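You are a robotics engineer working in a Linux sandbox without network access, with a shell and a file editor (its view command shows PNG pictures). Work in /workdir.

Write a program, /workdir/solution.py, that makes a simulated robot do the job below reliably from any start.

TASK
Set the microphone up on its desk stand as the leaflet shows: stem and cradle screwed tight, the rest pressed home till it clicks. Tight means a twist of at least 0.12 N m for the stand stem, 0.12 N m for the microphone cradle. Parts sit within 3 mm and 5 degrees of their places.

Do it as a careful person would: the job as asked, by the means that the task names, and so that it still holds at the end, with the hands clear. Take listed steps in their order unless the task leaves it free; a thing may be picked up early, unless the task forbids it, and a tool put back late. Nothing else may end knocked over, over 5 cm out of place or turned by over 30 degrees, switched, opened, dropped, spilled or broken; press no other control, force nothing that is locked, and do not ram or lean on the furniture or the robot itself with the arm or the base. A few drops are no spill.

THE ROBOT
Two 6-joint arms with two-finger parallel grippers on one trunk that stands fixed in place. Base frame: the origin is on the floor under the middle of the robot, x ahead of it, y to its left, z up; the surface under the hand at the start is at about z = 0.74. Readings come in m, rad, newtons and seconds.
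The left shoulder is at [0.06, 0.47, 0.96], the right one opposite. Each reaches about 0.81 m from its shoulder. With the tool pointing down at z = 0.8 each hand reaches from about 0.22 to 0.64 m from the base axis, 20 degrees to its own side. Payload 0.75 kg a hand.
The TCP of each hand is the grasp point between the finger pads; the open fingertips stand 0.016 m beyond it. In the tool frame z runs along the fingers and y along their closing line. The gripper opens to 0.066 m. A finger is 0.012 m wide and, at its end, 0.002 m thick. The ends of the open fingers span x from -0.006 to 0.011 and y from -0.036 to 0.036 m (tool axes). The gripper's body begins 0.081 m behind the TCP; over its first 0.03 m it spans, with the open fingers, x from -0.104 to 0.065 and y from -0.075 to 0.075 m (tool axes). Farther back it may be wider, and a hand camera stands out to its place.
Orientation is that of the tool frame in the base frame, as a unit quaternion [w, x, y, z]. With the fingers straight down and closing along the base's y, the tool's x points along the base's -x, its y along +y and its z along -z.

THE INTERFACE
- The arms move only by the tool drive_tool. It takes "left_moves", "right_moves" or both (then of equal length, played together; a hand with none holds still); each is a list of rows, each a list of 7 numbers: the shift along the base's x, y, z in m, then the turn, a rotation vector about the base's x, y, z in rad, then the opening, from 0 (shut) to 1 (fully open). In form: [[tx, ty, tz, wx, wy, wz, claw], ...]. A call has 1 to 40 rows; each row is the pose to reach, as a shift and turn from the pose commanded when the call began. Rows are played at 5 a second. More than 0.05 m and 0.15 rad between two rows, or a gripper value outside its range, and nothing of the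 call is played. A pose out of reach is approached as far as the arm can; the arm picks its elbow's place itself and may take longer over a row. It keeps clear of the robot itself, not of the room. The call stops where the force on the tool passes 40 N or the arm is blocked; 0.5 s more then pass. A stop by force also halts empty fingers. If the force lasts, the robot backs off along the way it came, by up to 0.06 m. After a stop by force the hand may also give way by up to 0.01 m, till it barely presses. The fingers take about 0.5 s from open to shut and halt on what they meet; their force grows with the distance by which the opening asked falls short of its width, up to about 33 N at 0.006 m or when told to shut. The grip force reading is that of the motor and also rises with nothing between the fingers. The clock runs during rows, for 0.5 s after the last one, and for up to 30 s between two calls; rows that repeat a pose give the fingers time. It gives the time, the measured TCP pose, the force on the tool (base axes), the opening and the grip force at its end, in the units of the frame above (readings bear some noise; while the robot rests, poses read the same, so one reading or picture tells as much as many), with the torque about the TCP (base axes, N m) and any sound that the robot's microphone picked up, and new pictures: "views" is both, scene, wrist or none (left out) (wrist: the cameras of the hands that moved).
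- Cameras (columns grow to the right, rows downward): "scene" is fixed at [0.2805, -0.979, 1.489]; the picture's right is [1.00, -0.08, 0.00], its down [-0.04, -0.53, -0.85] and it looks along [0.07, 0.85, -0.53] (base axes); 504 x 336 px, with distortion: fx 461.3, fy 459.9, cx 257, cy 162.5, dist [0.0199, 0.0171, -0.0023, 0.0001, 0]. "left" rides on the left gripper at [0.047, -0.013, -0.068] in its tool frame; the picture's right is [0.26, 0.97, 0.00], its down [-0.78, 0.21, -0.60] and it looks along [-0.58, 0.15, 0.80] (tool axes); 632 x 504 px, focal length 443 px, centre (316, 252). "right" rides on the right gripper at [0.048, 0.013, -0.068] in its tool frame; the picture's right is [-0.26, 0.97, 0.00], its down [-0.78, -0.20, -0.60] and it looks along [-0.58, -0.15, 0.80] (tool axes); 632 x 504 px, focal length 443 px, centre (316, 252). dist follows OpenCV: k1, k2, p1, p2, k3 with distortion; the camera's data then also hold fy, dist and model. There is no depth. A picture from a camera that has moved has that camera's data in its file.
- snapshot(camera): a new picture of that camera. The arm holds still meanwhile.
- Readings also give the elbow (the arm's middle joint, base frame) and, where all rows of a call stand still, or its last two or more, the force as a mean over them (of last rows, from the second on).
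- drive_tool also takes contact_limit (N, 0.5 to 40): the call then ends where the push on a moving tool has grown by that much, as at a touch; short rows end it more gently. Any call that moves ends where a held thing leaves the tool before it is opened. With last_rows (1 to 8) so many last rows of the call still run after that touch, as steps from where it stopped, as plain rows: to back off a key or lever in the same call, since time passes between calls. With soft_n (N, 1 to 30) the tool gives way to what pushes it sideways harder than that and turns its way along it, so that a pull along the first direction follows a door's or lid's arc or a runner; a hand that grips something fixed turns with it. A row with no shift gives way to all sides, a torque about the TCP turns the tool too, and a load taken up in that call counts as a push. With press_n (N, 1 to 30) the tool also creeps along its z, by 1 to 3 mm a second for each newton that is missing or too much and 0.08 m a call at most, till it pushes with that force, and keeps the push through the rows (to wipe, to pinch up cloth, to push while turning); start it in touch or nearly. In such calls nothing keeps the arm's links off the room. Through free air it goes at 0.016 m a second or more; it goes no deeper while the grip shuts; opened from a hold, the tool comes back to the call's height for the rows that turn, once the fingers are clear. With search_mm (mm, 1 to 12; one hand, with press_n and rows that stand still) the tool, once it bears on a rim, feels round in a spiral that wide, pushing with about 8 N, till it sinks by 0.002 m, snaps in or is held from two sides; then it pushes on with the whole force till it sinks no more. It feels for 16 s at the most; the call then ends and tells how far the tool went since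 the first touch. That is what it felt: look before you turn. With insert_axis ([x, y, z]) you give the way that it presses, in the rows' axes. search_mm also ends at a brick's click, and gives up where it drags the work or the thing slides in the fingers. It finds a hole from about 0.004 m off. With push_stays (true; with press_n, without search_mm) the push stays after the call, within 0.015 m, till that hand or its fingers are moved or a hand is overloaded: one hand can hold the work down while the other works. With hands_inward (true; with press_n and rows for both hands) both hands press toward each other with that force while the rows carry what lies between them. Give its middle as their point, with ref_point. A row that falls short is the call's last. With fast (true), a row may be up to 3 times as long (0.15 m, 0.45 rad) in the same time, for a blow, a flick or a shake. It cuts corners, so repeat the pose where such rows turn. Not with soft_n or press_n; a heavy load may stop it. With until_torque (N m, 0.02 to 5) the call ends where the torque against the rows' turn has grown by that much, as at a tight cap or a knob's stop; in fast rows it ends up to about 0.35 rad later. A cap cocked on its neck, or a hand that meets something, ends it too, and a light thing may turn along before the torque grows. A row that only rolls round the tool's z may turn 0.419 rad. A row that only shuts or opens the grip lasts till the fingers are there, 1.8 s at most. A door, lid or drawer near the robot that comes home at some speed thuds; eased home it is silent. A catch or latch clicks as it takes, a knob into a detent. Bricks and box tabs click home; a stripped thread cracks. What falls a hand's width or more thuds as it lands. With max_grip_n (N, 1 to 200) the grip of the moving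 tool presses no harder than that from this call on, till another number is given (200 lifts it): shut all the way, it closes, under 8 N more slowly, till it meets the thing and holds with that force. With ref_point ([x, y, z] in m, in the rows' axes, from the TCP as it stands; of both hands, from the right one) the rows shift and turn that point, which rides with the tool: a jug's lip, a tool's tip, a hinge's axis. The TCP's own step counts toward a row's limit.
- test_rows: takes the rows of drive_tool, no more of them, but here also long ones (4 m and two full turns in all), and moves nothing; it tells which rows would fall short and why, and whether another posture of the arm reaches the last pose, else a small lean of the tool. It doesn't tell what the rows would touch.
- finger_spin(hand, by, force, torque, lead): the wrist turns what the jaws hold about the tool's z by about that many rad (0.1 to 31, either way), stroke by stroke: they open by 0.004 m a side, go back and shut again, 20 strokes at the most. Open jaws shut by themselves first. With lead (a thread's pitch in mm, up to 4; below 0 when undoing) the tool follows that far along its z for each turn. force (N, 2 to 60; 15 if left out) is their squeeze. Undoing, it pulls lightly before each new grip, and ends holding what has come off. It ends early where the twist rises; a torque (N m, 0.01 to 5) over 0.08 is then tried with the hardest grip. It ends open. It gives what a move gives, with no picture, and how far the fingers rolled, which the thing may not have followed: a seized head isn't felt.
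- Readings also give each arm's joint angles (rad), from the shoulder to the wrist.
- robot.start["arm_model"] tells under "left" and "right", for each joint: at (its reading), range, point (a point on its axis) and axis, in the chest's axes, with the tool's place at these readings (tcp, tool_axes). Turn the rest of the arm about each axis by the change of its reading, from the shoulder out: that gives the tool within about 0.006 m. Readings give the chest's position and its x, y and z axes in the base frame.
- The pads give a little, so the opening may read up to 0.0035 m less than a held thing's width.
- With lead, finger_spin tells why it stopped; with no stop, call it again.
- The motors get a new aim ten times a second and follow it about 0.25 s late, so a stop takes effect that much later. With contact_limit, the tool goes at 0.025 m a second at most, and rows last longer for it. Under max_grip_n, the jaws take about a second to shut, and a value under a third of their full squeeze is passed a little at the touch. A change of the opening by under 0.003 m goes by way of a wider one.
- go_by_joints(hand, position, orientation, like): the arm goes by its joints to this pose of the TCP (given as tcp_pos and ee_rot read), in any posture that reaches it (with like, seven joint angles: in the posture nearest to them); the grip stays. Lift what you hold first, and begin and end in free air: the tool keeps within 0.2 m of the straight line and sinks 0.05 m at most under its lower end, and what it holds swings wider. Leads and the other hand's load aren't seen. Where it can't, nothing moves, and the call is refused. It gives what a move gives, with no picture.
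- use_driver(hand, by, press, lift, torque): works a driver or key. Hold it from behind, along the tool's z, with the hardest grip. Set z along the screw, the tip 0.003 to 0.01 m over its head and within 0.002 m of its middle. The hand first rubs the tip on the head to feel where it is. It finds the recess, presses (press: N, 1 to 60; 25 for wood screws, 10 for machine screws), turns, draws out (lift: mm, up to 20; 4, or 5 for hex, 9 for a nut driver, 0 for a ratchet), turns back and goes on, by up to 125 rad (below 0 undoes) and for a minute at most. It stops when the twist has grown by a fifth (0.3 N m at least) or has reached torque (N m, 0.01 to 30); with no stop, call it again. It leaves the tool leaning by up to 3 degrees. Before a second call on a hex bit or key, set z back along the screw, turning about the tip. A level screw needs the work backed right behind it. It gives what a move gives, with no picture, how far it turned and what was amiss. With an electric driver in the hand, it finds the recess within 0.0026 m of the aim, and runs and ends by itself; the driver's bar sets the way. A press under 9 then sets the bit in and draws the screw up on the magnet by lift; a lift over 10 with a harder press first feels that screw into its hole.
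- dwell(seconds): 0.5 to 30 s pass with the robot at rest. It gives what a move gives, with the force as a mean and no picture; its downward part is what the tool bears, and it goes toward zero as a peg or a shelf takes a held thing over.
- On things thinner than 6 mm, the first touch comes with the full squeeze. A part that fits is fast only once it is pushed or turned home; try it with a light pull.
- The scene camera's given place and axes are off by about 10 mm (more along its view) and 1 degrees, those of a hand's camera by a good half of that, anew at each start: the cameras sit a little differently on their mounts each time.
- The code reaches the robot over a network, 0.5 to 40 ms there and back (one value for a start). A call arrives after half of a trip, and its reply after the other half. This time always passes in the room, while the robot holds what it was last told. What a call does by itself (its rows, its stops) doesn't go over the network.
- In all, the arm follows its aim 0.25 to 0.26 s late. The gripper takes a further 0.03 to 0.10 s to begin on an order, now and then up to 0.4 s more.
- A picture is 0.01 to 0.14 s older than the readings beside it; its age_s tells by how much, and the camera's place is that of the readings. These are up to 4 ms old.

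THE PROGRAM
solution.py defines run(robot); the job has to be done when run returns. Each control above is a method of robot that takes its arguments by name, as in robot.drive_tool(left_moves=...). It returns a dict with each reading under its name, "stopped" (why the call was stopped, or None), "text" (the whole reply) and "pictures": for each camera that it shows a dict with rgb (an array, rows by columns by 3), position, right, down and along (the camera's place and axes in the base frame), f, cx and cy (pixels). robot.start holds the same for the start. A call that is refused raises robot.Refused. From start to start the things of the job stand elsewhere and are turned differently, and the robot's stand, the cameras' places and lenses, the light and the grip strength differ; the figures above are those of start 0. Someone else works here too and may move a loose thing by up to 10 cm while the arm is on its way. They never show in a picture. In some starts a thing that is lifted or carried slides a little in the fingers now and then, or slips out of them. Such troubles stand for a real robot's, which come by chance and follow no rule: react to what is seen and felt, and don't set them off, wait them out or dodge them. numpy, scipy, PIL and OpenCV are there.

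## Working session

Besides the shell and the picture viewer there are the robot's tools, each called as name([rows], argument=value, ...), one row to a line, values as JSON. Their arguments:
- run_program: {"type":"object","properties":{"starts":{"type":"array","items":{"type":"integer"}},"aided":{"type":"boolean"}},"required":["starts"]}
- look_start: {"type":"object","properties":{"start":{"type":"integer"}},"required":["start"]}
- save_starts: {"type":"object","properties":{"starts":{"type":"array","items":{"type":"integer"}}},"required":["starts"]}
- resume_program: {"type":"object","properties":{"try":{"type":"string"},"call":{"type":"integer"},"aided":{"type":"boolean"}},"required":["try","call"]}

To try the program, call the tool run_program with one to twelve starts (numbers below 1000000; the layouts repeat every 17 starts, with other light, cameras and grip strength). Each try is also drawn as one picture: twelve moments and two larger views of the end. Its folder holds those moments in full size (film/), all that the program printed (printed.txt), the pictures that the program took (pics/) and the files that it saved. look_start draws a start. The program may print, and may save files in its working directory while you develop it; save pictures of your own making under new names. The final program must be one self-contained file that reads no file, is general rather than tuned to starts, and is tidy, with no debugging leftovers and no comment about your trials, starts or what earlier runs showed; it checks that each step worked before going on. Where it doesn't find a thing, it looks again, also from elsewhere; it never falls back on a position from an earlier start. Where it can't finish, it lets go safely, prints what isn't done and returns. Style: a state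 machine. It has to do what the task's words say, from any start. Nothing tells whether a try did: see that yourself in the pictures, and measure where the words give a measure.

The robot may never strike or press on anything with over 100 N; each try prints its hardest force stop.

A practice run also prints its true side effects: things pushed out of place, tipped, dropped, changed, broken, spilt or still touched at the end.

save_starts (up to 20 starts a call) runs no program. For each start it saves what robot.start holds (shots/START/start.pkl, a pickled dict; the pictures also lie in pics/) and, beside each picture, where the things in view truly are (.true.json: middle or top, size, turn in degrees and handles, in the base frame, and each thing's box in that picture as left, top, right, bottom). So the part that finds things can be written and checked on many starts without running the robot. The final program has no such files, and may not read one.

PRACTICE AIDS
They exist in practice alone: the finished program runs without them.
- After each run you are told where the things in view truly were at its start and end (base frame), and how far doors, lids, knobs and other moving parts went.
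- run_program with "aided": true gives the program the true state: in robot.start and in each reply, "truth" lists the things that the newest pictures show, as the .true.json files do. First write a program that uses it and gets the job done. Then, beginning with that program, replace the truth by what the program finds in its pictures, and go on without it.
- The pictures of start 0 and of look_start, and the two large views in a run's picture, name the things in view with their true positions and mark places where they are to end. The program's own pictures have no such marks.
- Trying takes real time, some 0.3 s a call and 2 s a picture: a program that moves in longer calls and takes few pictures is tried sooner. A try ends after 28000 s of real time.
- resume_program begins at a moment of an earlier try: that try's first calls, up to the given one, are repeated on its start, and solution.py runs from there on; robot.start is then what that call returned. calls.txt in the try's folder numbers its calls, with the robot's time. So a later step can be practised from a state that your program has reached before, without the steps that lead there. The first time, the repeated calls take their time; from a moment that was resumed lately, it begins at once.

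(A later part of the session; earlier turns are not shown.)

```bash
cd /workdir && cat src/80_job*; cat dev/harness.py; cat mk.sh
```

```text
# ---------------------------------------------------------------- the job

LOOSE, ENTERED, FAST, CHECKED = "not put on", "put on but not fast", "fast but not checked", "done"
STIFF_TWIST, TIGHT_TWIST, AMPLE_TWIST = 0.09, 0.19, 0.33
MOST_TROUBLES = 12


class Job:
    """The state machine. Each state is a method that returns the next state; the last returns None."""

    def __init__(self, robot):
        self.robot, self.world = robot, World()
        self.room = Room(self.world)
        self.hands = {side: Hand(robot, side, self.world, self.room) for side in ("right", "left")}
        for side, hand in self.hands.items():
            self.world.add(View(side, robot.start["pictures"][side], hand.q, hand.width))
        self.scout = Scout(self.world, self.room, self.hands)
        self.planner = Planner(self.world, self.room, self.hands)
        self.stage = dict.fromkeys(PARTS, LOOSE)
        self.name = self.hand = self.turn = self.missing = None
        self.stiff = False
        self.troubles = dict.fromkeys([None, *PARTS], 0)

    def run(self):
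        state = self.survey
        while state:
            try:
                state = state()
            except Exception as trouble:
                print("Trouble:", trouble)
                self.missing = getattr(trouble, "missing", self.missing)
                self.troubles[self.name] += getattr(trouble, "weight", 1)
                state = self.recover if self.troubles[self.name] < 2 * MOST_TROUBLES else self.finish

    # ---- helpers

    @property
    def part(self):
        return PARTS[self.name]

    @property
    def opening(self):
        """How far the fingers open to let go of the held part."""
        return opening_for(self.name, inverse(self.world.where(self.name)))

    def seat(self):
        return self.world.where("base") @ self.part.seat

    def off_seat(self):
        """The part's pose in the axes of its seat."""
        T, side = self.world.where(self.name), self.world.held_by(self.name)
        return inverse(self.seat()) @ (self.hands[side].tool @ T if side else T)

    def aim(self, height):
        """The tool pose that has the held part at a height over its seat."""
        return self.seat() @ pose(height * Z) @ self.turn @ inverse(self.world.where(self.name))

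    def reach_for(self, hand, name, hold, opening, distance=BACK_OFF):
        """Brings the open fingers round a thing, looking at it from close by first."""
        hand.grip(opening)
        hand.travel(hand.joints(hand.eased(standing_off(self.world.where(name) @ hold, distance)), np.zeros(6)))
        self.scout.glance(hand, name)
        hand.move(hand.eased(backed(self.world.where(name) @ hold, distance / 2)))
        hand.settle(self.world.where(name) @ hold, PAD, within=2 * MM)

    def close_on(self, hand, name, hold):
        """Looks once more, centres the fingers and grips."""
        self.scout.glance(hand, name)
        hand.settle(self.world.where(name) @ hold, PAD)
        hand.grip(0)
        if not -0.0045 < hand.width - width_in(name, hold) < 0.002:
            raise Trouble(f"the fingers did not close on the {name}")

    def take_over(self, hand):
        """Notes that the part now goes with the hand."""
        self.hand = hand
        self.world.put(self.name, inverse(hand.tool) @ self.world.where(self.name), IN_HAND, hand.side)

    def lower(self, height, most):
        """Lowers the held part to a height over its seat. Where it stays, the push grows up to a force."""
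        hand, force = self.hand, 0.2
        for _ in range(25):
            before = self.off_seat()[2, 3]
            if before < height or force > most or hand.clicked:
                break
            hand.expect_free(hand.follow([hand.joints(self.aim(before - 0.004))], force, hold=2))
            force = force + 2 if self.off_seat()[2, 3] > before - MM else max(0.2, force - 2)

    def let_go(self):
        hand, opening = self.hand, self.opening
        hand.push(0.5)
        self.world.put(self.name, self.seat() @ pose(self.off_seat()[2, 3] * Z) @ self.turn, ON_STAND)
        hand.grip(opening)
        hand.back_off(BACK_OFF)

    def set_down(self):
        """Puts the held part on a free spot of the table."""
        hand, held = self.scout.use(self.hand), self.world.where(self.name)
        T = self.planner.put_down(hand, self.name)
        hand.travel(hand.joints(shifted(T @ inverse(held), LIFT * Z), np.zeros(6)))
        self.scout.glance(hand, self.name)
        held = self.world.where(self.name)
        hand.settle(shifted(T @ inverse(held), 0.005 * Z), held[:3, 3], 2 * MM, 0.006)
        hand.follow([hand.joints(shifted(T @ inverse(held), -MM * Z))], 2, hold=2)
        self.world.put(self.name, shifted(T, ((hand.tool @ held)[:3, 3] - T[:3, 3]) * [1, 1, 0]),
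                       ON_TABLE if lean_of(T) < 0.1 else FALLEN, spread=2)
        hand.grip(opening_for(self.name, inverse(held), True))
        hand.back_off(BACK_OFF)

    # ---- states

    def survey(self):
        self.scout.survey()
        return self.choose

    def choose(self):
        """Picks the next step from what is done and what is in hand."""
        self.name = next((name for name, stage in self.stage.items() if stage != CHECKED), None)
        if not self.name or self.troubles[self.name] > MOST_TROUBLES:
            return self.finish
        if self.world.lost:
            return self.find
        if self.world.held_by(self.name):
            return self.enter
        stage = self.stage[self.name]
        if stage == FAST:
            return self.check
        if self.part.turning_height and self.planner.upright_ease(self.world.where("base")) < 0.2 * (stage == LOOSE):
            return self.draw_base_near
        return self.screw if stage == ENTERED and self.part.turning_height else self.pick

    def find(self):
        for name in sorted(self.world.lost, key=lambda name: name != "base"):
            self.scout.find(name)
        if self.world.rest(self.name) != ON_STAND:
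            self.stage[self.name] = LOOSE
        return self.choose

    def draw_base_near(self):
        """Slides the base a little, so that an upright hand reaches over it."""
        world, shift = self.world, self.planner.base_shift()
        hand, hold = self.planner.drag(shift)
        opening = width_in("base", hold) + GAP
        self.reach_for(self.scout.use(hand), "base", hold, opening)
        self.close_on(hand, "base", hold)
        start = hand.tool
        hand.settle(shifted(start, shift), step=0.004, within=1.5 * MM)
        for name in ["base"] + [self.name] * (world.rest(self.name) == ON_STAND):
            world.renew(name, hand.tool @ inverse(start) @ world.where(name))
        hand.grip(opening)
        hand.back_off(BACK_OFF)
        self.scout.glance(hand, "base")
        return self.choose

    def pick(self):
        hand, hold = self.planner.pick(self.name)
        opening = opening_for(self.name, hold, lean_of(self.world.where(self.name)) > 0.5)
        self.reach_for(self.scout.use(hand), self.name, hold, opening)
        self.close_on(hand, self.name, hold)
        self.take_over(hand)
        if self.stage[self.name] == ENTERED:
            self.turn = pose(R=spin(2, yaw_of(self.off_seat())))
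            return self.press
        hand.move(shifted(hand.tool, LIFT * Z), step=0.006)
        self.scout.glance(hand, self.name)
        return self.enter

    def put_down(self):
        """Puts the part down in order to take it up in a better way."""
        self.troubles[self.name] += 1
        self.set_down()
        return self.choose

    def hand_over(self):
        giver, opening = self.hand, self.opening
        taker = next(hand for hand in self.hands.values() if hand is not giver)
        if not (plan := self.planner.hand_over(giver, taker, self.name)):
            return self.put_down
        posture, hold = plan
        giver.travel(posture)
        self.scout.glance(giver, self.name)
        held = self.world.things[self.name]
        self.world.put(self.name, giver.tool @ self.world.where(self.name), IN_HAND, spread=2)
        try:
            self.reach_for(taker, self.name, hold, opening_for(self.name, hold))
            self.close_on(taker, self.name, hold)
        except Exception as trouble:
            self.world.things[self.name] = held
            raise Trouble(f"the {self.name} was not handed over: {trouble}")
        giver.grip(opening)
        self.take_over(taker)
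        giver.back_off(BACK_OFF)
        self.scout.glance(taker, self.name)
        self.troubles[self.name] += 1
        return self.choose

    def enter(self):
        """Lines the held part up over its partner and lowers it past the rim."""
        hand, part, glance = self.hand, self.part, self.scout.glance
        self.turn = self.planner.place(hand, self.name)
        if self.turn is None:
            return self.hand_over if self.name == "shield" else self.put_down
        mouth = apply(self.seat(), grid([-0.012, 0.012], [-0.012, 0.012], part.entry + np.array([-0.02, -0.01, 0])))
        self.scout.peek(self.scout.use(hand), self.aim(part.entry + HOVER), "base", mouth)
        hand.travel(hand.joints(self.aim(part.entry + HOVER)))
        hand.clicked = False
        glance(hand, self.name, "base")
        for attempt in range(4):
            for _ in range(3):
                hand.settle(self.aim(part.entry + 4 * MM), self.world.where(self.name)[:3, 3], 0.8 * MM, 0.004)
                glance(hand, self.name, "base")
                if np.linalg.norm(self.off_seat()[:2, 3]) < 1.2 * MM:
                    break
            self.lower(part.inside - 2 * MM, 3)
            if attempt:
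                hand.feel_in()
            glance(hand, self.name, "base")
            if self.off_seat()[2, 3] < (part.entry + part.inside) / 2 - 0.3 * MM:
                self.stage[self.name] = ENTERED
                return self.start_thread if part.turning_height else self.press
            hand.move(shifted(hand.tool, 0.005 * Z))
        raise Trouble(f"the {self.name} does not go on")

    def start_thread(self):
        """Gives the part its first bit of a turn, so that it stays on when let go."""
        hand, height = self.hand, self.off_seat()[2, 3]
        turns = self.turn @ pose(R=spin(2, -0.07 * np.arange(9)))
        tools = self.seat() @ pose(height * Z) @ turns @ inverse(self.world.where(self.name))
        passed = backed(tools), backed(tools, BACK_OFF / 2)
        good = self.planner.rate(hand, tools, passed, self.opening, (self.name,)) > 0.15
        count = max(1, np.argmin(np.r_[good & within_range(hand.joints(tools)), False]))
        hand.follow(hand.joints(tools[:count]), 4)
        self.turn, self.stiff = turns[count - 1], False
        self.let_go()
        return self.choose

    def screw(self):
        """Turns the part down stroke by stroke with an upright hand, till it is tight."""
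        stroke = self.planner.stroke(self.name)
        if not stroke:
            return self.draw_base_near
        hand, first, last, way_in = stroke
        width = SHAPES[self.name].width(self.part.turning_height)
        opening = min(width + GAP, FULL_OPENING)

        def hold(roll):
            T = self.world.where(self.name)
            q = self.planner.upright_posture(hand, self.name, T) + [0, 0, 0, 0, 0, roll]
            return inverse(T) @ self.world.tool(hand.side, q) @ pose(-1.5 * MM * X)

        self.reach_for(self.scout.use(hand), self.name, hold(way_in), opening, HIGH_BACK_OFF)
        for _ in range(int(45 / (last - first))):
            hand.roll(first - hand.q[5], 0.3)
            self.scout.glance(hand, self.name, "base")
            hand.settle(self.world.where(self.name) @ hold(first), PAD)
            hand.grip(0)
            if abs(hand.width - width) > 0.0045:
                raise Trouble(f"the fingers did not close on the {self.name}")
            if not self.stiff:
                hand.push(6)
                self.stiff = bool(hand.roll(last - first, 0.1, until_torque=0.1)["stopped"])
            tight = self.stiff and self.tighten(hand, last + 0.1)
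            hand.push(0.5)
            hand.grip(opening)
            if tight:
                self.stage[self.name] = FAST
                hand.roll(way_in - hand.q[5], 0.3)
                hand.back_off(HIGH_BACK_OFF)
                return self.check
        raise Trouble(f"the {self.name} does not come tight")

    def tighten(self, hand, last):
        """Twists on in small steps up to the last roll, pressing the base to the table. Returns whether it is tight."""
        hand.push(10)
        twists = [0, 0]
        while hand.q[5] < last:
            hand.roll(0.05, 0.1, hold=3)
            twists.append(hand.twist)
            if np.mean(twists[-2:]) > AMPLE_TWIST or sum(twist > TIGHT_TWIST for twist in twists) >= 8:
                return True
            if len(twists) > 7 and np.mean(twists[-4:]) < STIFF_TWIST:
                self.stiff = False
                break
        return False

    def press(self):
        """Pushes the part down till it clicks."""
        self.lower(-0.02, 20)
        self.hand.push(6)
        self.let_go()
        if not self.hand.clicked and self.troubles[self.name] < 2:
            raise Trouble(f"the {self.name} did not click")
        self.stage[self.name] = FAST
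        return self.check

    def check(self):
        """Looks whether the part sits in its place."""
        self.scout.inspect(self.name)
        T = self.off_seat()
        if np.linalg.norm(T[:3, 3]) > 2.5 * MM or lean_of(T) > 0.07:
            self.stage[self.name] = ENTERED
            raise Trouble(f"the {self.name} is not in its place")
        self.world.fix(self.name, "base", self.part.seat)
        self.stage[self.name] = CHECKED
        return self.choose

    def recover(self):
        """Gets the hands clear after a failed step and notes what has gone missing."""
        world, name = self.world, self.name
        if name is None:
            return self.survey
        for hand in sorted(self.hands.values(), key=lambda hand: bool(hand.load)):
            if hand.load:
                hand.grip(0)
            if hand.has_dropped:
                place = (hand.tool @ hand.load[1])[:3, 3]
                world.lose(name, np.r_[place[:2], TABLE])
                self.stage[name] = LOOSE
            if not hand.load:
                hand.clear_out()
            elif self.stage[name] == ENTERED:
                self.let_go()
            else:
                hand.withdraw(0.03 * Z)
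        doubtful = [self.missing]
        if world.rest(name) != ON_STAND:
            doubtful.append(name)
        elif self.missing in ("base", name):
            doubtful = ["base", name]
        for thing in doubtful:
            if thing in world.things and not world.held_by(thing):
                world.lose(thing, world.where(thing)[:3, 3])
        self.missing = None
        return self.choose

    def finish(self):
        """Puts down what is still held, takes the hands away and tells how the job stands."""
        for hand in sorted(self.hands.values(), key=lambda hand: not hand.load):
            steps = [self.set_down, hand.lower_load, hand.clear_out] if hand.load else []
            for step in steps + [lambda: self.scout.park(hand)]:
                try:
                    step()
                except Exception as trouble:
                    print("Trouble:", trouble)
        left = [f"the {name} is {stage}" for name, stage in self.stage.items() if stage != CHECKED]
        print("Not done: " + "; ".join(left) + "." if left else "The microphone is set up.")


def run(robot):
    Job(robot).run()


import pickle, time, os, traceback
np.set_printoptions(precision=4, suppress=True, linewidth=170)
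VERBOSE=0;LOGF=open('log.txt','w')
NAMES={'stand stem':'stem','microphone body':'body','mesh grille':'grille','microphone cradle':'cradle','stand base':'base','shield holder':'holder','pop shield':'shield'}
def say(*a): print(*a,file=LOGF,flush=True)
class Spy:
    def __init__(s,robot): s.r=robot;s.start=robot.start;s.Refused=robot.Refused;s.n=0;s.log=[];s.truth={};s.clock=0
    def __getattr__(s,name):
        f=getattr(s.r,name)
        def call(**k):
            r=f(**k);s.n+=1;s.clock=r.get('clock',s.clock)
            for t in r.get('truth') or []: s.truth[NAMES.get(t['name'],t['name'])]=t
            s.log.append((name,k,{a:b for a,b in r.items() if a!='pictures'}))
            if r.get('stopped') or r.get('heard'): say('  !',s.n,r.get('stopped'),r.get('heard'))
            return r
        return call
def overlay(w,v,names):
    im=(255*(v.rgb[...,::-1]/255.)**.7).astype(np.uint8).copy()
    for n in names:
        T=w.before_camera(v,n)
        for u in v.project(apply(T,w.edges(v,n,T)[0])):
            if (abs(u)<2000).all(): cv2.circle(im,tuple((u+.5).astype(int).tolist()),1,(0,255,0),-1)
    return np.ascontiguousarray(im[::-1,::-1])
def instrument(job,spy):
    w=job.world;os.makedirs('ov',exist_ok=True)
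    def state(n):
        f=getattr(job,n)
        def g(*a):
            say('==',spy.n,'t%.0f'%spy.clock,n,job.name,job.hand and job.hand.side,*a)
            try: return f(*a)
            except Trouble as t: say('  TROUBLE',t);raise
            except Exception: print(traceback.format_exc()[-700:]);raise
        setattr(job,n,g)
    for n in 'survey find draw_base_near pick hand_over enter start_thread screw press check recover finish put_down give_up'.split():
        if hasattr(job,n): state(n)
    sh=w.shows
    def shows(v,n):
        r=sh(v,n);r and r>.2 and say('  shows',n,len(v),round(r,2),w.where(n)[:3,3].round(3),np.degrees(lean_of(w.where(n))).round());return r
    w.shows=shows
    fit=job.scout.fit
    def fit2(view,*names):
        old={n:w.where(n) for n in names};k=w.views.index(view)
        try: fit(view,*names)
        finally:
            out=[]
            for n in names:
                seen=view.sightings.get(w.things[n][0]);d=untwist(inverse(old[n])@w.where(n))
                out.append('%s %s'%(n,seen and 'q%.2f/%d d%s%s'%(seen.quality,seen.count,(d[:3]*1e3).round(1),np.degrees(d[3:]).round(1)+0)))
                t=spy.truth.get(n)
            if job.name in names and 'base' in names:
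                T=job.off_seat();out.append('off%s l%.1f'%((T[:3,3]*1e3).round(1),np.degrees(lean_of(T))))
                t=spy.truth.get(job.name)
                if t: out.append('T%s %s'%(t['centre'],t.get('tilt')))
            say('  v%d c%d'%(k,spy.n),view.side[0],*out)
            cv2.imwrite('ov/%03d.jpg'%k,overlay(w,view,names))
    job.scout.fit=fit2
    for h in job.hands.values():
        def wrap_(h,n,show):
            f=getattr(h,n)
            def g(*a,**k):
                r=f(*a,**k);s=show(h,a,k)
                if s: say('    ',n,s)
                return r
            setattr(h,n,g)
        wrap_(h,'move',lambda h,a,k:VERBOSE and 'err %s dq %s lead %s'%(((h.tool[:3,3]-a[0][:3,3])*1e3).round(1),((h.q-h.joints(a[0]))*1e3).round(1),((h.lead-h.slack(h.q)[0])*1e3).round(1)))
        wrap_(h,'grip',lambda h,a,k:a[0]==0 and 'w%.4f'%h.width)
        wrap_(h,'roll',lambda h,a,k:a[0]>0 and '%.2f q6 %.2f tw %.3f Fz %.1f'%(a[0],h.q[5],h.twist,h.force[2]))
        wrap_(h,'follow',lambda h,a,k:len(a)>1 and job.name in w.things and a[1] not in(.5,6,10) and 'F%g Fz %.1f off%s'%(a[1],h.force[2],(job.off_seat()[:3,3]*1e3).round(1)))
def run(robot):
    spy=Spy(robot);t=time.process_time();job=Job(spy);instrument(job,spy);w=job.world
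    try: MAIN(job,spy)
    except Exception: print(traceback.format_exc()[-900:])
    print(spy.n,'calls, cpu %.0f'%(time.process_time()-t),[s for s in job.stage.values()])
    V=[dict(side=v.side,q=v.q,width=v.width,on_tool=v.on_tool,rgb=np.asarray(v.rgb).astype(np.uint8),focal=v.focal) for v in w.views]
    pickle.dump(dict(views=V,log=spy.log,x=w.x[:36],things={n:w.where(n) for n in w.things},clutter=job.room.clutter,mounts=w.mounts),open('state.pkl','wb'))
def MAIN(job,spy): job.run()
#!/bin/sh
cd /workdir; for f in src/*.py; do cat $f; printf '\n\n'; done | head -c -2 > final.py
cat final.py dev/harness.py "$@" > solution.py; python -m py_compile solution.py
```

```bash
cd /workdir && ls runs | tail -20; grep -n "==\|TROUBLE\|  !" runs/042_start27/log.txt | cut -c1-150 | head -80
```

```text
037_start18
037_start19
037_start20
038_start17
039_start18
040_start0
040_start1
040_start4
040_start5
041_start12
041_start2
041_start9
042_start21
042_start22
042_start23
042_start24
042_start25
042_start26
042_start27
042_start28
1:== 0 t0 survey None None
7:== 32 t61 pick stem None
12:== 41 t90 enter stem left
28:== 65 t135 start_thread stem left
30:== 69 t141 screw stem left
33:  ! 91 stopped in row 1 (right hand): the force on the tool passed its limit at 40 N (the readings are from after the stop); the commanded pose is 
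35:  TROUBLE the fingers did not close on the stem
36:== 91 t172 recover stem left
37:== 95 t179 screw stem left
41:  ! 112 stopped in row 1 (right hand): the force on the tool passed its limit at 40 N (the readings are from after the stop); the commanded pose is
43:  TROUBLE the fingers did not close on the stem
44:== 112 t196 recover stem left
45:== 116 t203 screw stem left
49:  ! 135 stopped in row 2 (right hand): the torque grew by the amount asked; the commanded pose is now the measured one None
59:  ! 157 stopped in row 7 (right hand): the torque grew by the amount asked; the commanded pose is now the measured one None
103:== 204 t310 check stem left
110:  TROUBLE the stem is not in its place
111:== 209 t318 recover stem left
112:== 213 t324 screw stem left
145:  ! 298 stopped in row 18 (right hand): the torque grew by the amount asked; the commanded pose is now the measured one None
157:== 313 t502 check stem left
163:== 318 t510 pick cradle left
168:== 327 t520 enter cradle right
184:== 354 t562 start_thread cradle right
186:== 358 t569 screw cradle right
215:  ! 444 stopped in row 13 (right hand): the torque grew by the amount asked; the commanded pose is now the measured one None
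226:== 458 t741 check cradle right
232:== 463 t750 pick body right
237:== 472 t762 enter body right
246:== 486 t778 press body right
251:  ! 491 None snap
253:== 495 t789 check body right
258:== 500 t797 pick grille right
263:== 510 t812 enter grille right
273:== 523 t828 press grille right
278:  ! 528 None snap
280:== 532 t839 check grille right
284:== 536 t848 pick shield right
289:== 547 t864 enter shield right
315:  TROUBLE the shield does not go on
316:== 634 t1001 recover shield right
318:== 638 t1006 enter shield right
326:== 656 t1026 press shield right
333:  TROUBLE the shield did not click
334:== 666 t1039 recover shield right
335:== 670 t1045 pick shield right
337:  TROUBLE the shield is not where it was
338:== 674 t1052 recover shield right
339:== 678 t1058 find shield right
355:== 698 t1102 pick shield right
356:  TROUBLE no hand can take up the shield
357:== 698 t1102 recover shield right
358:== 702 t1111 find shield right
371:== 715 t1140 pick shield right
372:  TROUBLE no hand can take up the shield
373:== 715 t1140 recover shield right
374:== 719 t1150 find shield right
387:== 732 t1179 pick shield right
388:  TROUBLE no hand can take up the shield
389:== 732 t1179 recover shield right
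390:== 736 t1189 find shield right
403:== 749 t1218 pick shield right
404:  TROUBLE no hand can take up the shield
405:== 749 t1218 recover shield right
406:== 753 t1228 find shield right
420:== 767 t1260 pick shield right
421:  TROUBLE no hand can take up the shield
422:== 767 t1260 recover shield right
423:== 771 t1270 find shield right
433:== 784 t1298 pick shield right
434:  TROUBLE no hand can take up the shield
435:== 784 t1298 recover shield right
436:== 788 t1308 find shield right
448:== 803 t1343 pick shield right
449:  TROUBLE no hand can take up the shield
450:== 803 t1343 recover shield right
451:== 807 t1354 find shield right
465:== 821 t1387 pick shield right
466:  TROUBLE no hand can take up the shield
467:== 821 t1387 recover shield right
```

```bash
cd /workdir && cat dev/fake.py; cat dev/z6.py; cat dev/stat.py; cat dev/ed.py; cat runs/042_start21/log.txt | cut -c1-190 | head -120
```

```text
# kinematic dry run of the state machine: fake.py layouts [seed] ; seed>0 moves things
exec(open('/workdir/dev/lib.py').read())
exec(open('/workdir/src/80_job.py').read())
V0,D0=thaw('/workdir/runs/036_start11')
import traceback
class FR:
    class Refused(Exception): pass
    start=pickle.load(open('/workdir/shots/0/start.pkl','rb'))
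def dry(layout,seed=0,hook=None,verbose=False):
    job=Job(FR());w=job.world;room=job.room;P=shot_truth(layout);rng=np.random.default_rng(seed*100+layout);notes=[];stat=dict(rows=0,minfree=1,where='')
    for n in('base','holder','stem','cradle','body','grille'): w.put(n,P[n])
    w.fix('shield','holder',pose())
    if seed:
        for n in rng.choice(['base','holder','stem','cradle','body','grille'],2,replace=False):
            for _ in range(100):
                a=rng.uniform(0,7);T=shifted(w.where(n),rng.uniform(.04,.1)*np.array([np.cos(a),np.sin(a),0]))
                if w.solids(w.group(n)).distance(T[None,:3,3]+.01*Z)[0]>(.09 if n=='base' else .05) and .26<T[0,3]<(.52 if n=='base' else .64): w.renew(n,T);notes.append('moved %s %s'%(n,T[:2,3].round(2)));break
    c=CLUTTER_CORNER+CLUTTER_STEP*grid(*map(np.arange,CLUTTER_CELLS));taken=((c[:,0]>.72)&(c[:,2]<TABLE+.18)).reshape(CLUTTER_CELLS)
    room.clutter=(ndimage.distance_transform_edt(~taken)-ndimage.distance_transform_edt(taken))*CLUTTER_STEP
    turned_={'a':0}
    def patch(h):
        def follow(Q,push=0,hold=0,**k):
            Q=np.array(Q);assert np.isfinite(Q).all()
            if not within_range(Q).all(): notes.append('RANGE %s %s %s'%(stat['state'],job.name,Q[~within_range(Q)][0].round(2)))
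            t=[job.name,'base','table']+([job.part.partner,'holder'] if job.name else [])
            free=room.clearance(h.side,Q[within_range(Q)],h.width,h.load,t,room.other_arm(h.side) if stat['state']!='hand_over' else Solids())
            if len(free) and free.min()<stat['minfree']: stat['minfree']=free.min();stat['where']='%s %s %s'%(stat['state'],job.name,[f.name for f in traceback.extract_stack()[-4:-1]])
            h.q=Q[-1];stat['rows']+=len(Q)+hold+2.5
            if h.load and stat['state']=='press' and job.off_seat()[2,3]<.001:
                h.clicked=True;h.q=h.joints(job.aim(0))
            return dict(stopped=None)
        def grip(x):
            h.claw=min(1,x/FULL_OPENING);stat['rows']+=5
            n='base' if stat['state']=='draw_base_near' else job.name;h.width=x or (h.width if h.load else width_in(n,inverse(w.where(n))@h.tool)-.001)
            return dict(stopped=None)
        def roll(a,step,hold=0,**k):
            h.q=h.q+np.eye(6)[5]*a;stat['rows']+=abs(a)/step+hold+2.5;h.twist=.3
            if k:
                turned_['a']+=a
                if turned_['a']>24:
                    turned_['a']=0;h.q=h.q-np.eye(6)[5]*a/2;w.put(job.name,job.seat(),ON_STAND);return dict(stopped='torque')
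            return dict(stopped=None)
        h.follow,h.grip,h.roll,h.view,h.feel_in=follow,grip,roll,lambda:w.views[0],lambda:None
    for h in job.hands.values(): patch(h)
    job.scout.fit=lambda *a:None;w.observe=lambda *a:None;w.shows=lambda *a:1;job.scout.survey=lambda:None
    for n in 'survey find draw_base_near pick hand_over enter start_thread screw press check recover finish put_down give_up'.split():
        if hasattr(job,n):
            def g(n=n,f=getattr(job,n)):
                stat['state']=n
                if verbose: print(n,job.name,job.hand and job.hand.side,file=sys.stderr)
                if n in('draw_base_near','hand_over','put_down','give_up'): notes.append(n+' '+str(job.name))
                if n=='recover': notes.append('TROUBLE %s: %s'%(job.name,OUT.getvalue().strip().split('Trouble:')[-1]))
                if n=='screw': notes.append('stroke %s'%((s:=job.planner.stroke(job.name)) and '%s %.1f'%(s[0].side[0],s[2]-s[1])))
                if hook: hook(job,n,rng,notes)
                try: return f()
                except Trouble: raise
                except Exception: traceback.print_exc();raise
            setattr(job,n,g)
    import io,contextlib;t=time.time();OUT=io.StringIO()
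    with contextlib.redirect_stdout(OUT): job.run()
    print(layout,seed,'OK' if set(job.stage.values())=={CHECKED} else 'FAIL','%.0fs cpu %.0fs'%(stat['rows']/5,time.time()-t),'free %.0f at %s'%(stat['minfree']*1e3,stat['where']),'; '.join(dict.fromkeys(notes)),flush=True)
    return job
if __name__=='__main__':
    for seed in eval(sys.argv[2]) if len(sys.argv)>2 else [0]:
        for L in eval(sys.argv[1]): dry(L,seed,verbose=len(sys.argv)>3)
DROP=('stem','cradle','body','grille','shield')
def MAIN(job,spy):
    w=job.world;done=set();pick=job.pick;rng=np.random.default_rng(int(abs(job.hands['left'].q[0])*1e4))
    h=job.hands['left'];s0=chain('left',h.q)[0]
    for q2 in (1.17,1.19,1.205,1.215):
        T=chain('left',np.array([-.7,q2,.9,0,.3,0]))[0]
        r=spy.r.test_rows(left_moves=[[*map(float,T[:3,3]-s0[:3,3]),*map(float,unrot(T[:3,:3]@s0[:3,:3].T)),1]]);say('q2',q2,r['text'][:150])
    def pick2():
        nxt=pick();hand=job.hand
        if job.name in DROP and job.name not in done and job.stage[job.name]==LOOSE:
            done.add(job.name);T=hand.tool
            if job.name!='shield':
                hand.move(hand.eased(pose(T[:3,3]+.01*Z,T[:3,:3]@spin(1,rng.uniform(.3,.45))@spin(0,rng.uniform(-.2,.2)))))
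            hand.grip(min(.066,hand.width+.008));hand.grip(0);spy.snapshot(camera='scene');t=spy.truth[job.name];say('  DROPPED',job.name,t['centre'],t.get('tilt'),hand.width)
            raise Trouble('dropped on purpose')
        return nxt
    job.pick=pick2;job.run()
import re,glob,sys
for pat in sys.argv[2:]:
  for f in sorted(glob.glob('/workdir/runs/%s*/log.txt'%pat)):
    L=open(f).read().split('\n== ')
    for b in L:
        h=b.split('\n')[0].split()
        if len(h)>3 and h[2]=='enter' and h[3] in sys.argv[1].split(','):
            seq=[];prev=None
            for l in b.split('\n')[1:]:
                m=re.search(r'off\[([^\]]*)\]',l)
                if not m: continue
                o=[float(x) for x in m.group(1).split()]
                if 'follow' in l: prev=o
                elif prev: seq.append('(%.1f %.1f %.1f)'%tuple(o));prev=None
            print(f.split('/')[-2][:12],h[3],h[4][0],*seq)
def _p(p): return p if p[0]=='/' else '/workdir/'+(p if '/' in p else 'src/'+p)
def edit(p,*pairs):
    p=_p(p);s=open(p).read()
    for a,b in pairs:
        assert s.count(a)==1,(p,a,s.count(a))
        s=s.replace(a,b)
    open(p,'w').write(s)
def between(p,a,b):
    s=open(_p(p)).read();i=s.index(a);return s[i:s.index(b,i) if b else None]
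def swap(p,a,b,new): edit(p,(between(p,a,b),new))
== 0 t0 survey None None
  shows shield 14 0.66 [0.506 0.051 0.74 ] 0.0
  shows cradle 14 0.54 [ 0.31  -0.123  0.74 ] 0.0
  shows grille 14 0.56 [ 0.397 -0.015  0.74 ] 0.0
  shows body 14 0.5 [ 0.542 -0.257  0.74 ] 0.0
  shows stem 14 0.56 [ 0.409 -0.254  0.74 ] 0.0
== 34 t68 pick stem None
  v18 c38 r stem q0.49/183 d[-0.  -0.1 -0. ][0. 0. 0.]
  v19 c41 r stem q0.38/180 d[-0.1 -0.1  0.1][0. 0. 0.]
     grip w0.0170
  v20 c44 r stem q0.47/150 d[ 0.6 -0.1  0.9][ 0.2 -0.3  0. ]
== 44 t101 enter stem right
  v21 c46 r base q0.66/108 d[ 0.6 -0.5  0.2][ 0.1 -0.1  0.5]
  v22 c48 r stem q0.54/150 d[-0.1  0.1 -0.1][0.1 0.1 0. ] base q0.68/77 d[0.1 0.  0.1][0. 0. 0.] off[ 0.1 -0.1 24.2] l0.2
  v23 c51 r stem q0.53/150 d[ 0. -0. -0.][0. 0. 0.] base q0.69/77 d[-0.  -0.  -0.1][0. 0. 0.] off[-0.  -0.6 11.8] l0.1
     follow F0.2 Fz 1.5 off[ 0.2 -0.1  7.6]
     follow F0.2 Fz 3.5 off[-0.3  0.3  5.5]
     follow F0.2 Fz 8.5 off[-0.3  0.3  5.5]
     follow F2.2 Fz 13.5 off[-0.1  0.4  5.3]
  v24 c56 r stem q0.53/150 d[ 0.  -0.1  0. ][-0.2  0.   0. ] base q0.68/75 d[ 0.1 -0.  -0.1][0.  0.  0.1] off[-0.1  0.5  5.4] l0.1
== 56 t113 start_thread stem right
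     follow F4 Fz 5.0 off[-0.2  0.2  5.2]
== 60 t119 screw stem right
  v25 c63 r stem q0.51/183 d[-0.1  0.3  0. ][0.1 0.1 0. ]
  v26 c67 r stem q0.45/161 d[-0.1 -0.2  0.3][0.2 0.1 0. ] base q0.88/41 d[-0.  -0.2  0.2][0. 0. 0.] off[-0.1  0.1  5.2] l0.4
     grip w0.0275
     roll 2.90 q6 1.45 tw 0.058 Fz 8.5
  v27 c74 r stem q0.36/155 d[ 0.4 -0.4  0.1][-0.3 -0.2  0. ] base q0.88/43 d[-0.   0.1 -0.2][0. 0. 0.] off[0.4 0.2 5.4] l0.1
     grip w0.0272
     roll 2.90 q6 1.45 tw 0.057 Fz 8.9
  v28 c82 r stem q0.37/156 d[-0.4  0.2 -1.2][-0.4 -0.1  0. ] base q0.87/42 d[-0.  -0.3  0. ][0. 0. 0.] off[0.1 0.2 4.2] l0.3
     grip w0.0275
     roll 2.90 q6 1.44 tw -0.011 Fz 9.1
  v29 c90 r stem q0.41/149 d[ 0.1 -0.4 -0. ][0.4 0.2 0. ] base q0.88/42 d[0.1 0.1 0.1][0. 0. 0.] off[0.4 0.2 4.1] l0.1
     grip w0.0272
     roll 2.90 q6 1.44 tw 0.029 Fz 7.4
  v30 c101 r stem q0.37/154 d[-0.5 -0.2 -1.8][-0.9 -0.3  0. ] base q0.87/41 d[ 0.3 -0.5  0.1][0. 0. 0.] off[0.2 0.1 2.2] l0.8
     grip w0.0272
     roll 2.90 q6 1.44 tw 0.088 Fz 8.0
  v31 c109 r stem q0.37/150 d[-0.4 -0.3 -0.8][0. 0. 0.] base q0.85/43 d[ 0.2 -0.5 -0.1][0. 0. 0.] off[0.2 0.1 1.6] l0.8
     grip w0.0269
     roll 2.90 q6 1.44 tw 0.073 Fz 9.7
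  v32 c118 r stem q0.38/144 d[-0.4 -0.5 -0.1][0.4 0.1 0. ] base q0.87/41 d[ 0.3 -0.6 -0. ][0. 0. 0.] off[0.3 0.2 1.5] l0.3
     grip w0.0272
     roll 2.90 q6 1.45 tw -0.049 Fz 8.5
  v33 c126 r stem q0.39/155 d[-0.3 -0.3 -1.1][-0.3 -0.1  0. ] base q0.84/42 d[ 0.3 -0.3 -0. ][0. 0. 0.] off[0.2 0.1 0.4] l0.6
     grip w0.0272
     roll 2.90 q6 1.45 tw -0.002 Fz 7.4
  v34 c135 r stem q0.38/152 d[-0.1  0.2 -0.7][-0.1 -0.1  0. ] base q0.87/40 d[-0.2 -0.1  0.1][0. 0. 0.] off[ 0.2  0.1 -0.4] l0.7
     grip w0.0272
  ! 139 stopped in row 19 (right hand): the torque grew by the amount asked; the commanded pose is now the measured one None
     roll 2.90 q6 0.37 tw -0.148 Fz -0.7
     roll 0.05 q6 0.38 tw 0.197 Fz 5.9
     roll 0.05 q6 0.44 tw 0.157 Fz 5.9
     roll 0.05 q6 0.49 tw 0.106 Fz 6.4
     roll 0.05 q6 0.54 tw 0.059 Fz 6.3
     roll 0.05 q6 0.60 tw 0.027 Fz 6.0
     roll 0.05 q6 0.65 tw 0.097 Fz 7.7
  v35 c150 r stem q0.40/166 d[-0.2 -0.5 -0.9][ 0.1 -0.3  0. ] base q0.87/41 d[ 0.5 -0.3 -0.1][0. 0. 0.] off[ 0.1  0.1 -1.2] l0.8
     grip w0.0275
  ! 156 stopped in row 5 (right hand): the torque grew by the amount asked; the commanded pose is now the measured one None
     roll 2.90 q6 -1.11 tw -0.210 Fz 0.1
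     roll 0.05 q6 -1.12 tw 0.200 Fz 7.1
     roll 0.05 q6 -1.07 tw 0.234 Fz 7.5
     roll 0.05 q6 -1.02 tw 0.255 Fz 7.2
     roll 0.05 q6 -0.97 tw 0.264 Fz 6.8
     roll 0.05 q6 -0.93 tw 0.320 Fz 6.8
     roll 0.05 q6 -0.88 tw 0.414 Fz 9.8
== 167 t294 check stem right
  v36 c172 r base q0.62/196 d[-0.1 -1.3 -0.2][0.  0.  0.4] stem q0.54/187 d[-0.7 -0.6  0.3][0.5 0.5 0. ] off[ 0.6  0.5 -0.6] l0.1
  shows stem 2 0.55 [ 0.439 -0.117  0.76 ] 0.0
  shows body 2 0.5 [ 0.542 -0.257  0.74 ] 0.0
  shows cradle 2 0.51 [ 0.311 -0.122  0.74 ] 0.0
  shows grille 2 0.55 [ 0.398 -0.014  0.74 ] 0.0
  shows shield 2 0.61 [0.506 0.052 0.74 ] 0.0
== 172 t302 pick cradle right
  v38 c175 r cradle q0.52/193 d[ 0.1 -0.4  0.4][0.1 0.  0. ]
  v39 c178 r cradle q0.53/187 d[-0.1  0.1  0.1][0. 0. 0.]
     grip w0.0429
  v40 c181 r cradle q0.54/178 d[-0.5 -0.2  0.1][-0.1  0.2  0. ]
== 181 t312 enter cradle right
  v41 c183 r base q0.63/261 d[ 0.3 -0.2 -0.3][0.1 0.  0.3]
  v42 c185 r cradle q0.48/174 d[-0.2 -0.3 -0.6][-0.1  0.   0. ] base q0.63/168 d[-0.  -0.1  0.1][-0.1  0.   0. ] off[-0.2 -0.5 24.6] l0.2
  v43 c188 r cradle q0.48/174 d[-0.  0.  0.][0. 0. 0.] base q0.65/161 d[ 0.   0.1 -0. ][0. 0. 0.] off[-0.1 -1.1 13.7] l0.2
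     follow F0.2 Fz 3.0 off[-0.3  1.1 10.8]
     follow F0.2 Fz 4.8 off[-0.3  1.1  9.1]
     follow F0.2 Fz 7.0 off[-0.3  1.   8.9]
     follow F2.2 Fz 4.7 off[0.1 0.5 5.7]
     follow F0.2 Fz 7.7 off[-0.1  0.7  5.7]
     follow F2.2 Fz 14.2 off[-0.1  1.   5.9]
  v44 c195 r cradle q0.48/174 d[-0.1 -0.1 -0. ][-0.2  0.2  0. ] base q0.59/155 d[-0.2 -0.  -0.1][ 0.  -0.1  0. ] off[0.2 0.9 6. ] l0.1
== 195 t325 start_thread cradle right
     follow F4 Fz 4.7 off[0.1 0.4 6.1]
== 199 t332 screw cradle right
  v45 c202 r cradle q0.44/195 d[ 0.1 -0.  -0. ][0.  0.2 0. ]
     roll 0.05 q6 -1.45 tw 0.006 Fz 3.4
  v46 c206 r cradle q0.52/187 d[ 0.2 -0.  -0.1][ 0.  -0.1  0. ] base q0.65/134 d[ 0.  -0.1  0. ][-0.1  0.1  0. ] off[0.1 0.1 5.7] l0.0
     grip w0.0422
     roll 2.90 q6 1.44 tw 0.055 Fz 8.9
  v47 c213 r cradle q0.53/187 d[ 0.1 -0.2 -0.5][0. 0. 0.] base q0.67/142 d[ 0.2 -0.1  0.1][0. 0. 0.] off[0.1 0.2 5.1] l0.0
     grip w0.0432
     roll 2.90 q6 1.44 tw 0.044 Fz 9.2
  v48 c221 r cradle q0.52/187 d[ 0.1 -0.2 -0.7][0. 0. 0.] base q0.68/142 d[ 0.2 -0.   0. ][0. 0. 0.] off[0.  0.2 4.4] l0.0
     grip w0.0422
     roll 2.90 q6 1.44 tw 0.024 Fz 8.2
  v49 c229 r cradle q0.53/187 d[-0.3  0.1 -0.7][0. 0. 0.] base q0.67/141 d[-0.3 -0.2 -0.1][0. 0. 0.] off[0.1 0.1 3.7] l0.0
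     grip w0.0432
     roll 2.90 q6 1.44 tw 0.038 Fz 9.1
  v50 c238 r cradle q0.53/187 d[ 0.  -0.  -0.6][0. 0. 0.] base q0.64/137 d[ 0.  -0.   0.1][0. 0. 0.] off[0.1 0.2 3. ] l0.1
     grip w0.0422
     roll 2.90 q6 1.45 tw 0.051 Fz 11.0
  v51 c246 r cradle q0.52/187 d[-0.1  0.1 -0.7][0. 0. 0.] base q0.67/138 d[-0.1  0.1 -0. ][0. 0. 0.] off[0.1 0.2 2.3] l0.0
     grip w0.0429
     roll 2.90 q6 1.45 tw 0.009 Fz 9.3
  v52 c254 r cradle q0.53/187 d[-0.2 -0.1 -0.9][0. 0. 0.] base q0.63/140 d[-0.  -0.2 -0.2][0. 0. 0.] off[0.  0.1 1.6] l0.0
     grip w0.0426
     roll 2.90 q6 1.45 tw 0.061 Fz 10.4
  v53 c262 r cradle q0.51/187 d[ 0.1 -0.  -0.7][0. 0. 0.] base q0.66/137 d[0.2 0.1 0. ][0. 0. 0.] off[-0.   0.1  0.8] l0.0
     grip w0.0429
     roll 2.90 q6 1.45 tw 0.023 Fz 9.2
```

```bash
cd /workdir && sed -n '284,337p' runs/042_start27/log.txt | cut -c1-200; sed -n '12,36p' runs/042_start27/log.txt | cut -c1-200
```

```text
== 536 t848 pick shield right
  v88 c540 r shield q0.51/150 d[-1.   1.9  1. ][ 0.1  0.1 -0.6]
  v89 c543 r shield q0.46/74 d[-0.9  1.3 -0. ][-0.2  0.1  2.8]
     grip w0.0054
  v90 c547 r shield q0.51/63 d[-0.5  0.5 -0.5][-0.3  0.   1. ]
== 547 t864 enter shield right
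  v91 c550 r base q0.44/198 d[-0.2  0.4  0.6][0.  0.  0.1]
  v92 c552 r shield q0.49/63 d[ 0.1 -0.1 -0. ][0.  0.  0.1] base q0.36/57 d[ 0.4 -0.4  0.1][-0.1  0.   0. ] off[ 1.  -0.1 29.4] l0.2
  v93 c555 r shield q0.50/63 d[0.  0.1 0. ][0. 0. 0.] base q0.36/71 d[ 0.4 -0.1 -0.2][ 0.  -0.1  0. ] off[ 0.   0.2 17.1] l0.0
     follow F0.2 Fz 6.5 off[-0.7  1.4 15.1]
     follow F0.2 Fz 6.9 off[-1.   1.7 14.9]
     follow F2.2 Fz 11.9 off[-1.   1.8 14.9]
  v94 c559 r shield q0.48/63 d[-0.1 -0.   0. ][-0.1  0.1  0.1] base q0.44/58 d[ 0.2  0.2 -0. ][0.1 0.  0. ] off[-1.   1.6 14.9] l0.6
  v95 c563 r shield q0.50/63 d[ 0.2  0.  -0. ][ 0.1 -0.2  0.1] base q0.38/74 d[-0.  -0.3 -0.1][0.1 0.  0. ] off[-0.7  0.2 19.1] l0.2
     follow F0.2 Fz 3.6 off[-0.7  0.2 15.5]
     follow F0.2 Fz 7.0 off[-1.4  0.8 15.1]
     follow F2.2 Fz 8.8 off[-1.1  1.1 15. ]
  v96 c568 r shield q0.39/67 d[1.4 2.1 0.4][ 0.1 -1.3  5.3] base q0.33/58 d[-0.2  0.3  0.1][-0.1 -0.1  0. ] off[ 2.  -1.3 13.3] l3.9
  v97 c578 r shield q0.40/65 d[-1.1  0.5  0.7][-0.4  0.6 -1.6] base None off[ 5.6 -0.6 14.4] l1.2
  v98 c587 r shield q0.39/65 d[-0.1  0.1  0. ][-0.1  0.   0.3] base None off[ 3.1 -0.7 14.6] l0.6
  v99 c596 r shield q0.37/64 d[-0.3  0.3 -0.1][-0.1  0.1  1.7] base None off[ 3.4  0.3 14.8] l0.8
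     follow F0.2 Fz 14.4 off[ 0.9  5.  13.8]
     follow F0.2 Fz 16.9 off[ 0.9  5.4 13.5]
     follow F2.2 Fz 17.8 off[ 1.   5.9 13.5]
  v100 c601 r shield q0.36/73 d[-1.6 -7.5  2.1][1.7 0.4 2.6] base None off[ 8.6  8.3 13.9] l2.1
  v101 c611 r shield q0.39/72 d[-0.5  0.1 -0.1][-0.1  0.3 -0.2] base q0.49/50 d[ 0.2 -0.7 -0. ][0. 0. 0.] off[ 2.4 -1.9 13.6] l1.1
  v102 c620 r shield q0.39/72 d[0.1 0.  0. ][ 0.  -0.1  0. ] base q0.45/50 d[ 0.3 -0.1  0. ][0. 0. 0.] off[ 1.6 -2.3 13.5] l0.7
  v103 c629 r shield q0.35/73 d[0.2 0.1 0. ][-0.1 -0.1  0.2] base q0.42/52 d[-0.2 -0.  -0.1][0. 0. 0.] off[ 0.  -2.7 14.3] l0.6
     follow F0.2 Fz 16.3 off[-2.   1.  13.9]
     follow F2.2 Fz 19.5 off[-2.1  1.5 13.6]
  v104 c633 r shield q0.34/47 d[-2.3 -0.3  0.1][ 0.3 -1.   0.3] base q0.43/48 d[ 0.1  0.  -0.1][0. 0. 0.] off[ 5.4 -4.4 12.6] l1.5
  TROUBLE the shield does not go on
== 634 t1001 recover shield right
     grip w0.0056
== 638 t1006 enter shield right
  v105 c641 r base q0.31/198 d[-1.9  1.6  0.2][ 0.2  0.2 -0.1]
  v106 c643 r shield q0.31/42 d[-0.4  4.  -4.3][-0.3 -0.2 -0.6] base q0.35/74 d[ 1.4 -1.  -0.1][-0.1 -0.1  0. ] off[ 1.1 -6.1 21.8] l0.2
  v107 c647 r shield q0.36/49 d[-0.  -2.4 -8. ][0.  0.1 0.3] base q0.42/55 d[ 0.6 -0.7 -0.1][-0.1 -0.1  0. ] off[-0.8  2.9  9. ] l0.2
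  v108 c651 r shield q0.41/45 d[ 0.4  3.3 -2.9][-0.1 -0.3  3.6] base q0.31/56 d[-0.4  0.9  0. ][0. 0. 0.] off[ 0.5 -4.6 14.2] l0.5
  v109 c654 r shield q0.39/46 d[-0.2 -2.8 -7.6][-0.4  0.1  0.1] base q0.35/44 d[-0.6  1.7  0.2][-0.1 -0.1  0. ] off[1.1 0.5 9.4] l0.4
     follow F0.2 Fz 2.3 off[ 0.6 -0.8  5. ]
  v110 c656 r shield q0.39/43 d[ 0.1  0.2 -0.3][-0.2  0.   0.1] base q0.36/51 d[-4.7  3.9 -0.8][0.1 0.2 0. ] off[ 5.2 -4.8  5.8] l0.1
== 656 t1026 press shield right
     follow F0.2 Fz 3.1 off[ 0.7 -0.8  0.5]
     follow F0.2 Fz 2.8 off[ 1.2 -1.1 -4.9]
     follow F0.2 Fz 2.7 off[  1.3  -1.8 -10.2]
     follow F0.2 Fz 3.3 off[  0.7  -1.4 -14.8]
     follow F0.2 Fz 3.4 off[  0.   -1.1 -18.8]
     follow F0.2 Fz 3.0 off[ -0.3  -0.3 -22.8]
  TROUBLE the shield did not click
== 666 t1039 recover shield right
== 670 t1045 pick shield right
  v111 c674 r shield None
  TROUBLE the shield is not where it was
== 41 t90 enter stem left
  v21 c44 l base q0.67/65 d[-1.5  1.5  0.4][ 0.5 -0.1 -1.3]
  v22 c46 l stem q0.39/108 d[-0.5  0.8  0.1][-0.1  0.1  0. ] base None off[-1.  -0.4 24.8] l0.2
  v23 c49 l stem q0.35/112 d[ 0.1 -0.1  0.2][0.7 0.4 0. ] base None off[ 0.4  0.2 12.8] l0.8
     follow F0.2 Fz 2.8 off[0.4 0.2 9.8]
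     follow F0.2 Fz 5.1 off[0.8 0.9 9.8]
     follow F2.2 Fz 7.1 off[0.7 1.  9.7]
  v24 c53 l stem q0.36/112 d[-0.  0.  0.][0.1 0.1 0. ] base None off[0.7 0.9 9.7] l0.4
  v25 c57 l stem q0.35/112 d[-0. -0. -0.][-0.1  0.   0. ] base None off[-0.  -0.1 11.7] l0.2
     follow F0.2 Fz 3.1 off[ 0.1 -0.5  9.2]
     follow F0.2 Fz 4.1 off[ 0.4 -0.7  8. ]
     follow F0.2 Fz 5.6 off[ 0.7 -0.1  7.7]
     follow F2.2 Fz 6.5 off[-0.1 -1.1  4.7]
     follow F0.2 Fz 7.0 off[ 0.2 -1.   4.5]
     follow F2.2 Fz 10.0 off[ 0.  -1.1  4.5]
  v26 c65 l stem q0.38/75 d[ 0.3  2.  -7.9][ 0.9 -1.2  0. ] base None off[-4.  -4.8 -5.4] l0.9
== 65 t135 start_thread stem left
     follow F4 Fz 23.7 off[ -3.6  -3.2 -10. ]
== 69 t141 screw stem left
  v27 c74 r stem q0.24/152 d[-4.6  5.5 -2.7][ 0.1 -0.4  0. ]
  v28 c82 r stem q0.28/104 d[-0.2 -0.3  2.9][0.1 0.4 0. ] base None off[-2.7 -6.5 -9.4] l0.7
  ! 91 stopped in row 1 (right hand): the force on the tool passed its limit at 40 N (the readings are from after the stop); the commanded pose is now the measured one None
     grip w0.0406
  TROUBLE the fingers did not close on the stem
== 91 t172 recover stem left
```

```bash
cd /workdir && ls runs/042_start23; cat runs/042_start23/printed.txt | head -30; cat dev/fall.py; cat dev/lib.py
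```

```text
calls.txt
cases.pkl
film
film.png
log.txt
ov
pics
printed.txt
solution.py
state.pkl
Trouble: the stem is not where it was
Trouble: the stem has slipped out
Trouble: the grille is not where it was
Trouble: the shield was not handed over: the fingers did not close on the shield
Trouble: the shield was not handed over: the fingers did not close on the shield
Trouble: the shield is not where it was
The microphone is set up.
617 calls, cpu 100 ['done', 'done', 'done', 'done', 'done']
__name__='x';exec(open('/workdir/dev/fake.py').read())
def hook(job,n,rng,notes):
    w=job.world;done=job.__dict__.setdefault('fell',set())
    if n=='pick' and job.name not in done:
        name=job.name;done.add(name);p=w.where(name)[:3,3];del w.things[name];sh=SHAPES[name]
        for _ in range(300):
            pitch=rng.choice(FALLEN_PITCHES[name],p=[.75,.25] if len(FALLEN_PITCHES[name])>1 else [1]);a=rng.uniform(0,7)
            T=pose(p+rng.uniform(.03,.12)*np.array([np.cos(a),np.sin(a),0]),spin(2,rng.uniform(0,7)))@sh.stance(pitch)
            b=np.array(LOAD_BALLS[name])*MM;c=apply(T,b[:,:3])
            if (w.solids().distance(c)>b[:,3]).all() and c[:,0].min()>.22 and c[:,0].max()<.68: break
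        w.put(name,T,FALLEN);notes.append('|%s %.1f %s'%(name,pitch,T[:2,3].round(2)))
for seed in eval(sys.argv[2]):
    for L in eval(sys.argv[1]): dry(L,seed,hook,len(sys.argv)>3)
import glob,pickle,time,sys,json
exec(''.join(open(f).read()+'\n' for f in sorted(glob.glob('/workdir/src/[0-7]*.py'))))
np.set_printoptions(precision=4, suppress=True, linewidth=170)
NAMES={'stand stem':'stem','microphone body':'body','mesh grille':'grille','microphone cradle':'cradle','stand base':'base','shield holder':'holder','pop shield':'shield'}
def fused(side,r):
    q=np.delete(r[side+'_joint angles'],2)*JOINT_SIGN[side];T=chain(side,q)[0];W=np.array([3.]*3+[1.]*3)
    e=np.r_[r[side+'_tcp_pos']-T[:3,3],unrot(from_quaternion(r[side+'_ee_rot'])@T[:3,:3].T)];J=jacobian(side,q)*W[:,None]
    return q+np.linalg.solve(J.T@J+np.eye(6),J.T@(W*e))
def load(run):
    V=[]
    for r in pickle.load(open(run+'/log.pkl','rb')):
        for c,p in (r.get('pictures') or {}).items():
            if c=='scene': continue
            st=r.get('_last',r);v=View(c,p,fused(c,st),st[c+'_gripper_width']);v.truth=r.get('truth');V.append(v)
    return V
def true_poses(things):
    P={}
    for t in things:
        n=NAMES.get(t['name'])
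        if not n: continue
        R=rot([0,0,np.radians(t['yaw'])]);p=np.array([*t['centre'][:2],0.74])
        if n=='base': p-=R@[0.008,0,0]
        P[n]=pose(p,R)
    return P
def shot_truth(s):
    P={}
    for f in glob.glob('/workdir/shots/%d/pics/*.true.json'%(s%17)):
        j=json.load(open(f));P.update(true_poses(j if isinstance(j,list) else j['things']))
    return P
def draw(w,v,names=None,sc=1,up=True):
    im=cv2.resize((255*(v.rgb[...,::-1]/255.)**.7).astype(np.uint8),None,fx=sc,fy=sc,interpolation=cv2.INTER_CUBIC);m=w.mount(v.side)
    for n in names or w.things:
        if w.held_by(n) not in(None,v.side): continue
        T=w.before_camera(v,n);eye=inverse(T)[:3,3];p,t,k=SHAPES[n].outline(eye);h=SHAPES[n].solids.hides(eye,p)|fingers_hide(v.width,m[:3,3],apply(m@T,p))
        for u in v.project(apply(T,p[~h])):
            if (abs(u)<2000).all(): cv2.circle(im,tuple(((u+.5)*sc).astype(int).tolist()),0 if sc<2 else 1,(0,255,0),-1)
    return np.ascontiguousarray(im[::-1,::-1]) if up else im
def tile(ims,cols,out,sc=1):
    ims=ims+[0*ims[0]]*(-len(ims)%cols)
    cv2.imwrite(out,cv2.resize(np.vstack([np.hstack(ims[i:i+cols]) for i in range(0,len(ims),cols)]),None,fx=sc,fy=sc,interpolation=cv2.INTER_AREA))
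def thaw(run):
    d=pickle.load(open(run+'/state.pkl','rb'));V=[]
    for r in d['views']:
        v=View.__new__(View);v.__dict__.update(r);v.size=np.array([632,504]);v.centre=np.array([315.5,251.5]);v.sightings,v.block,v.maps={},None,{};v.open_pixels=np.ones((504,632),bool);V.append(v)
    return V,d
```

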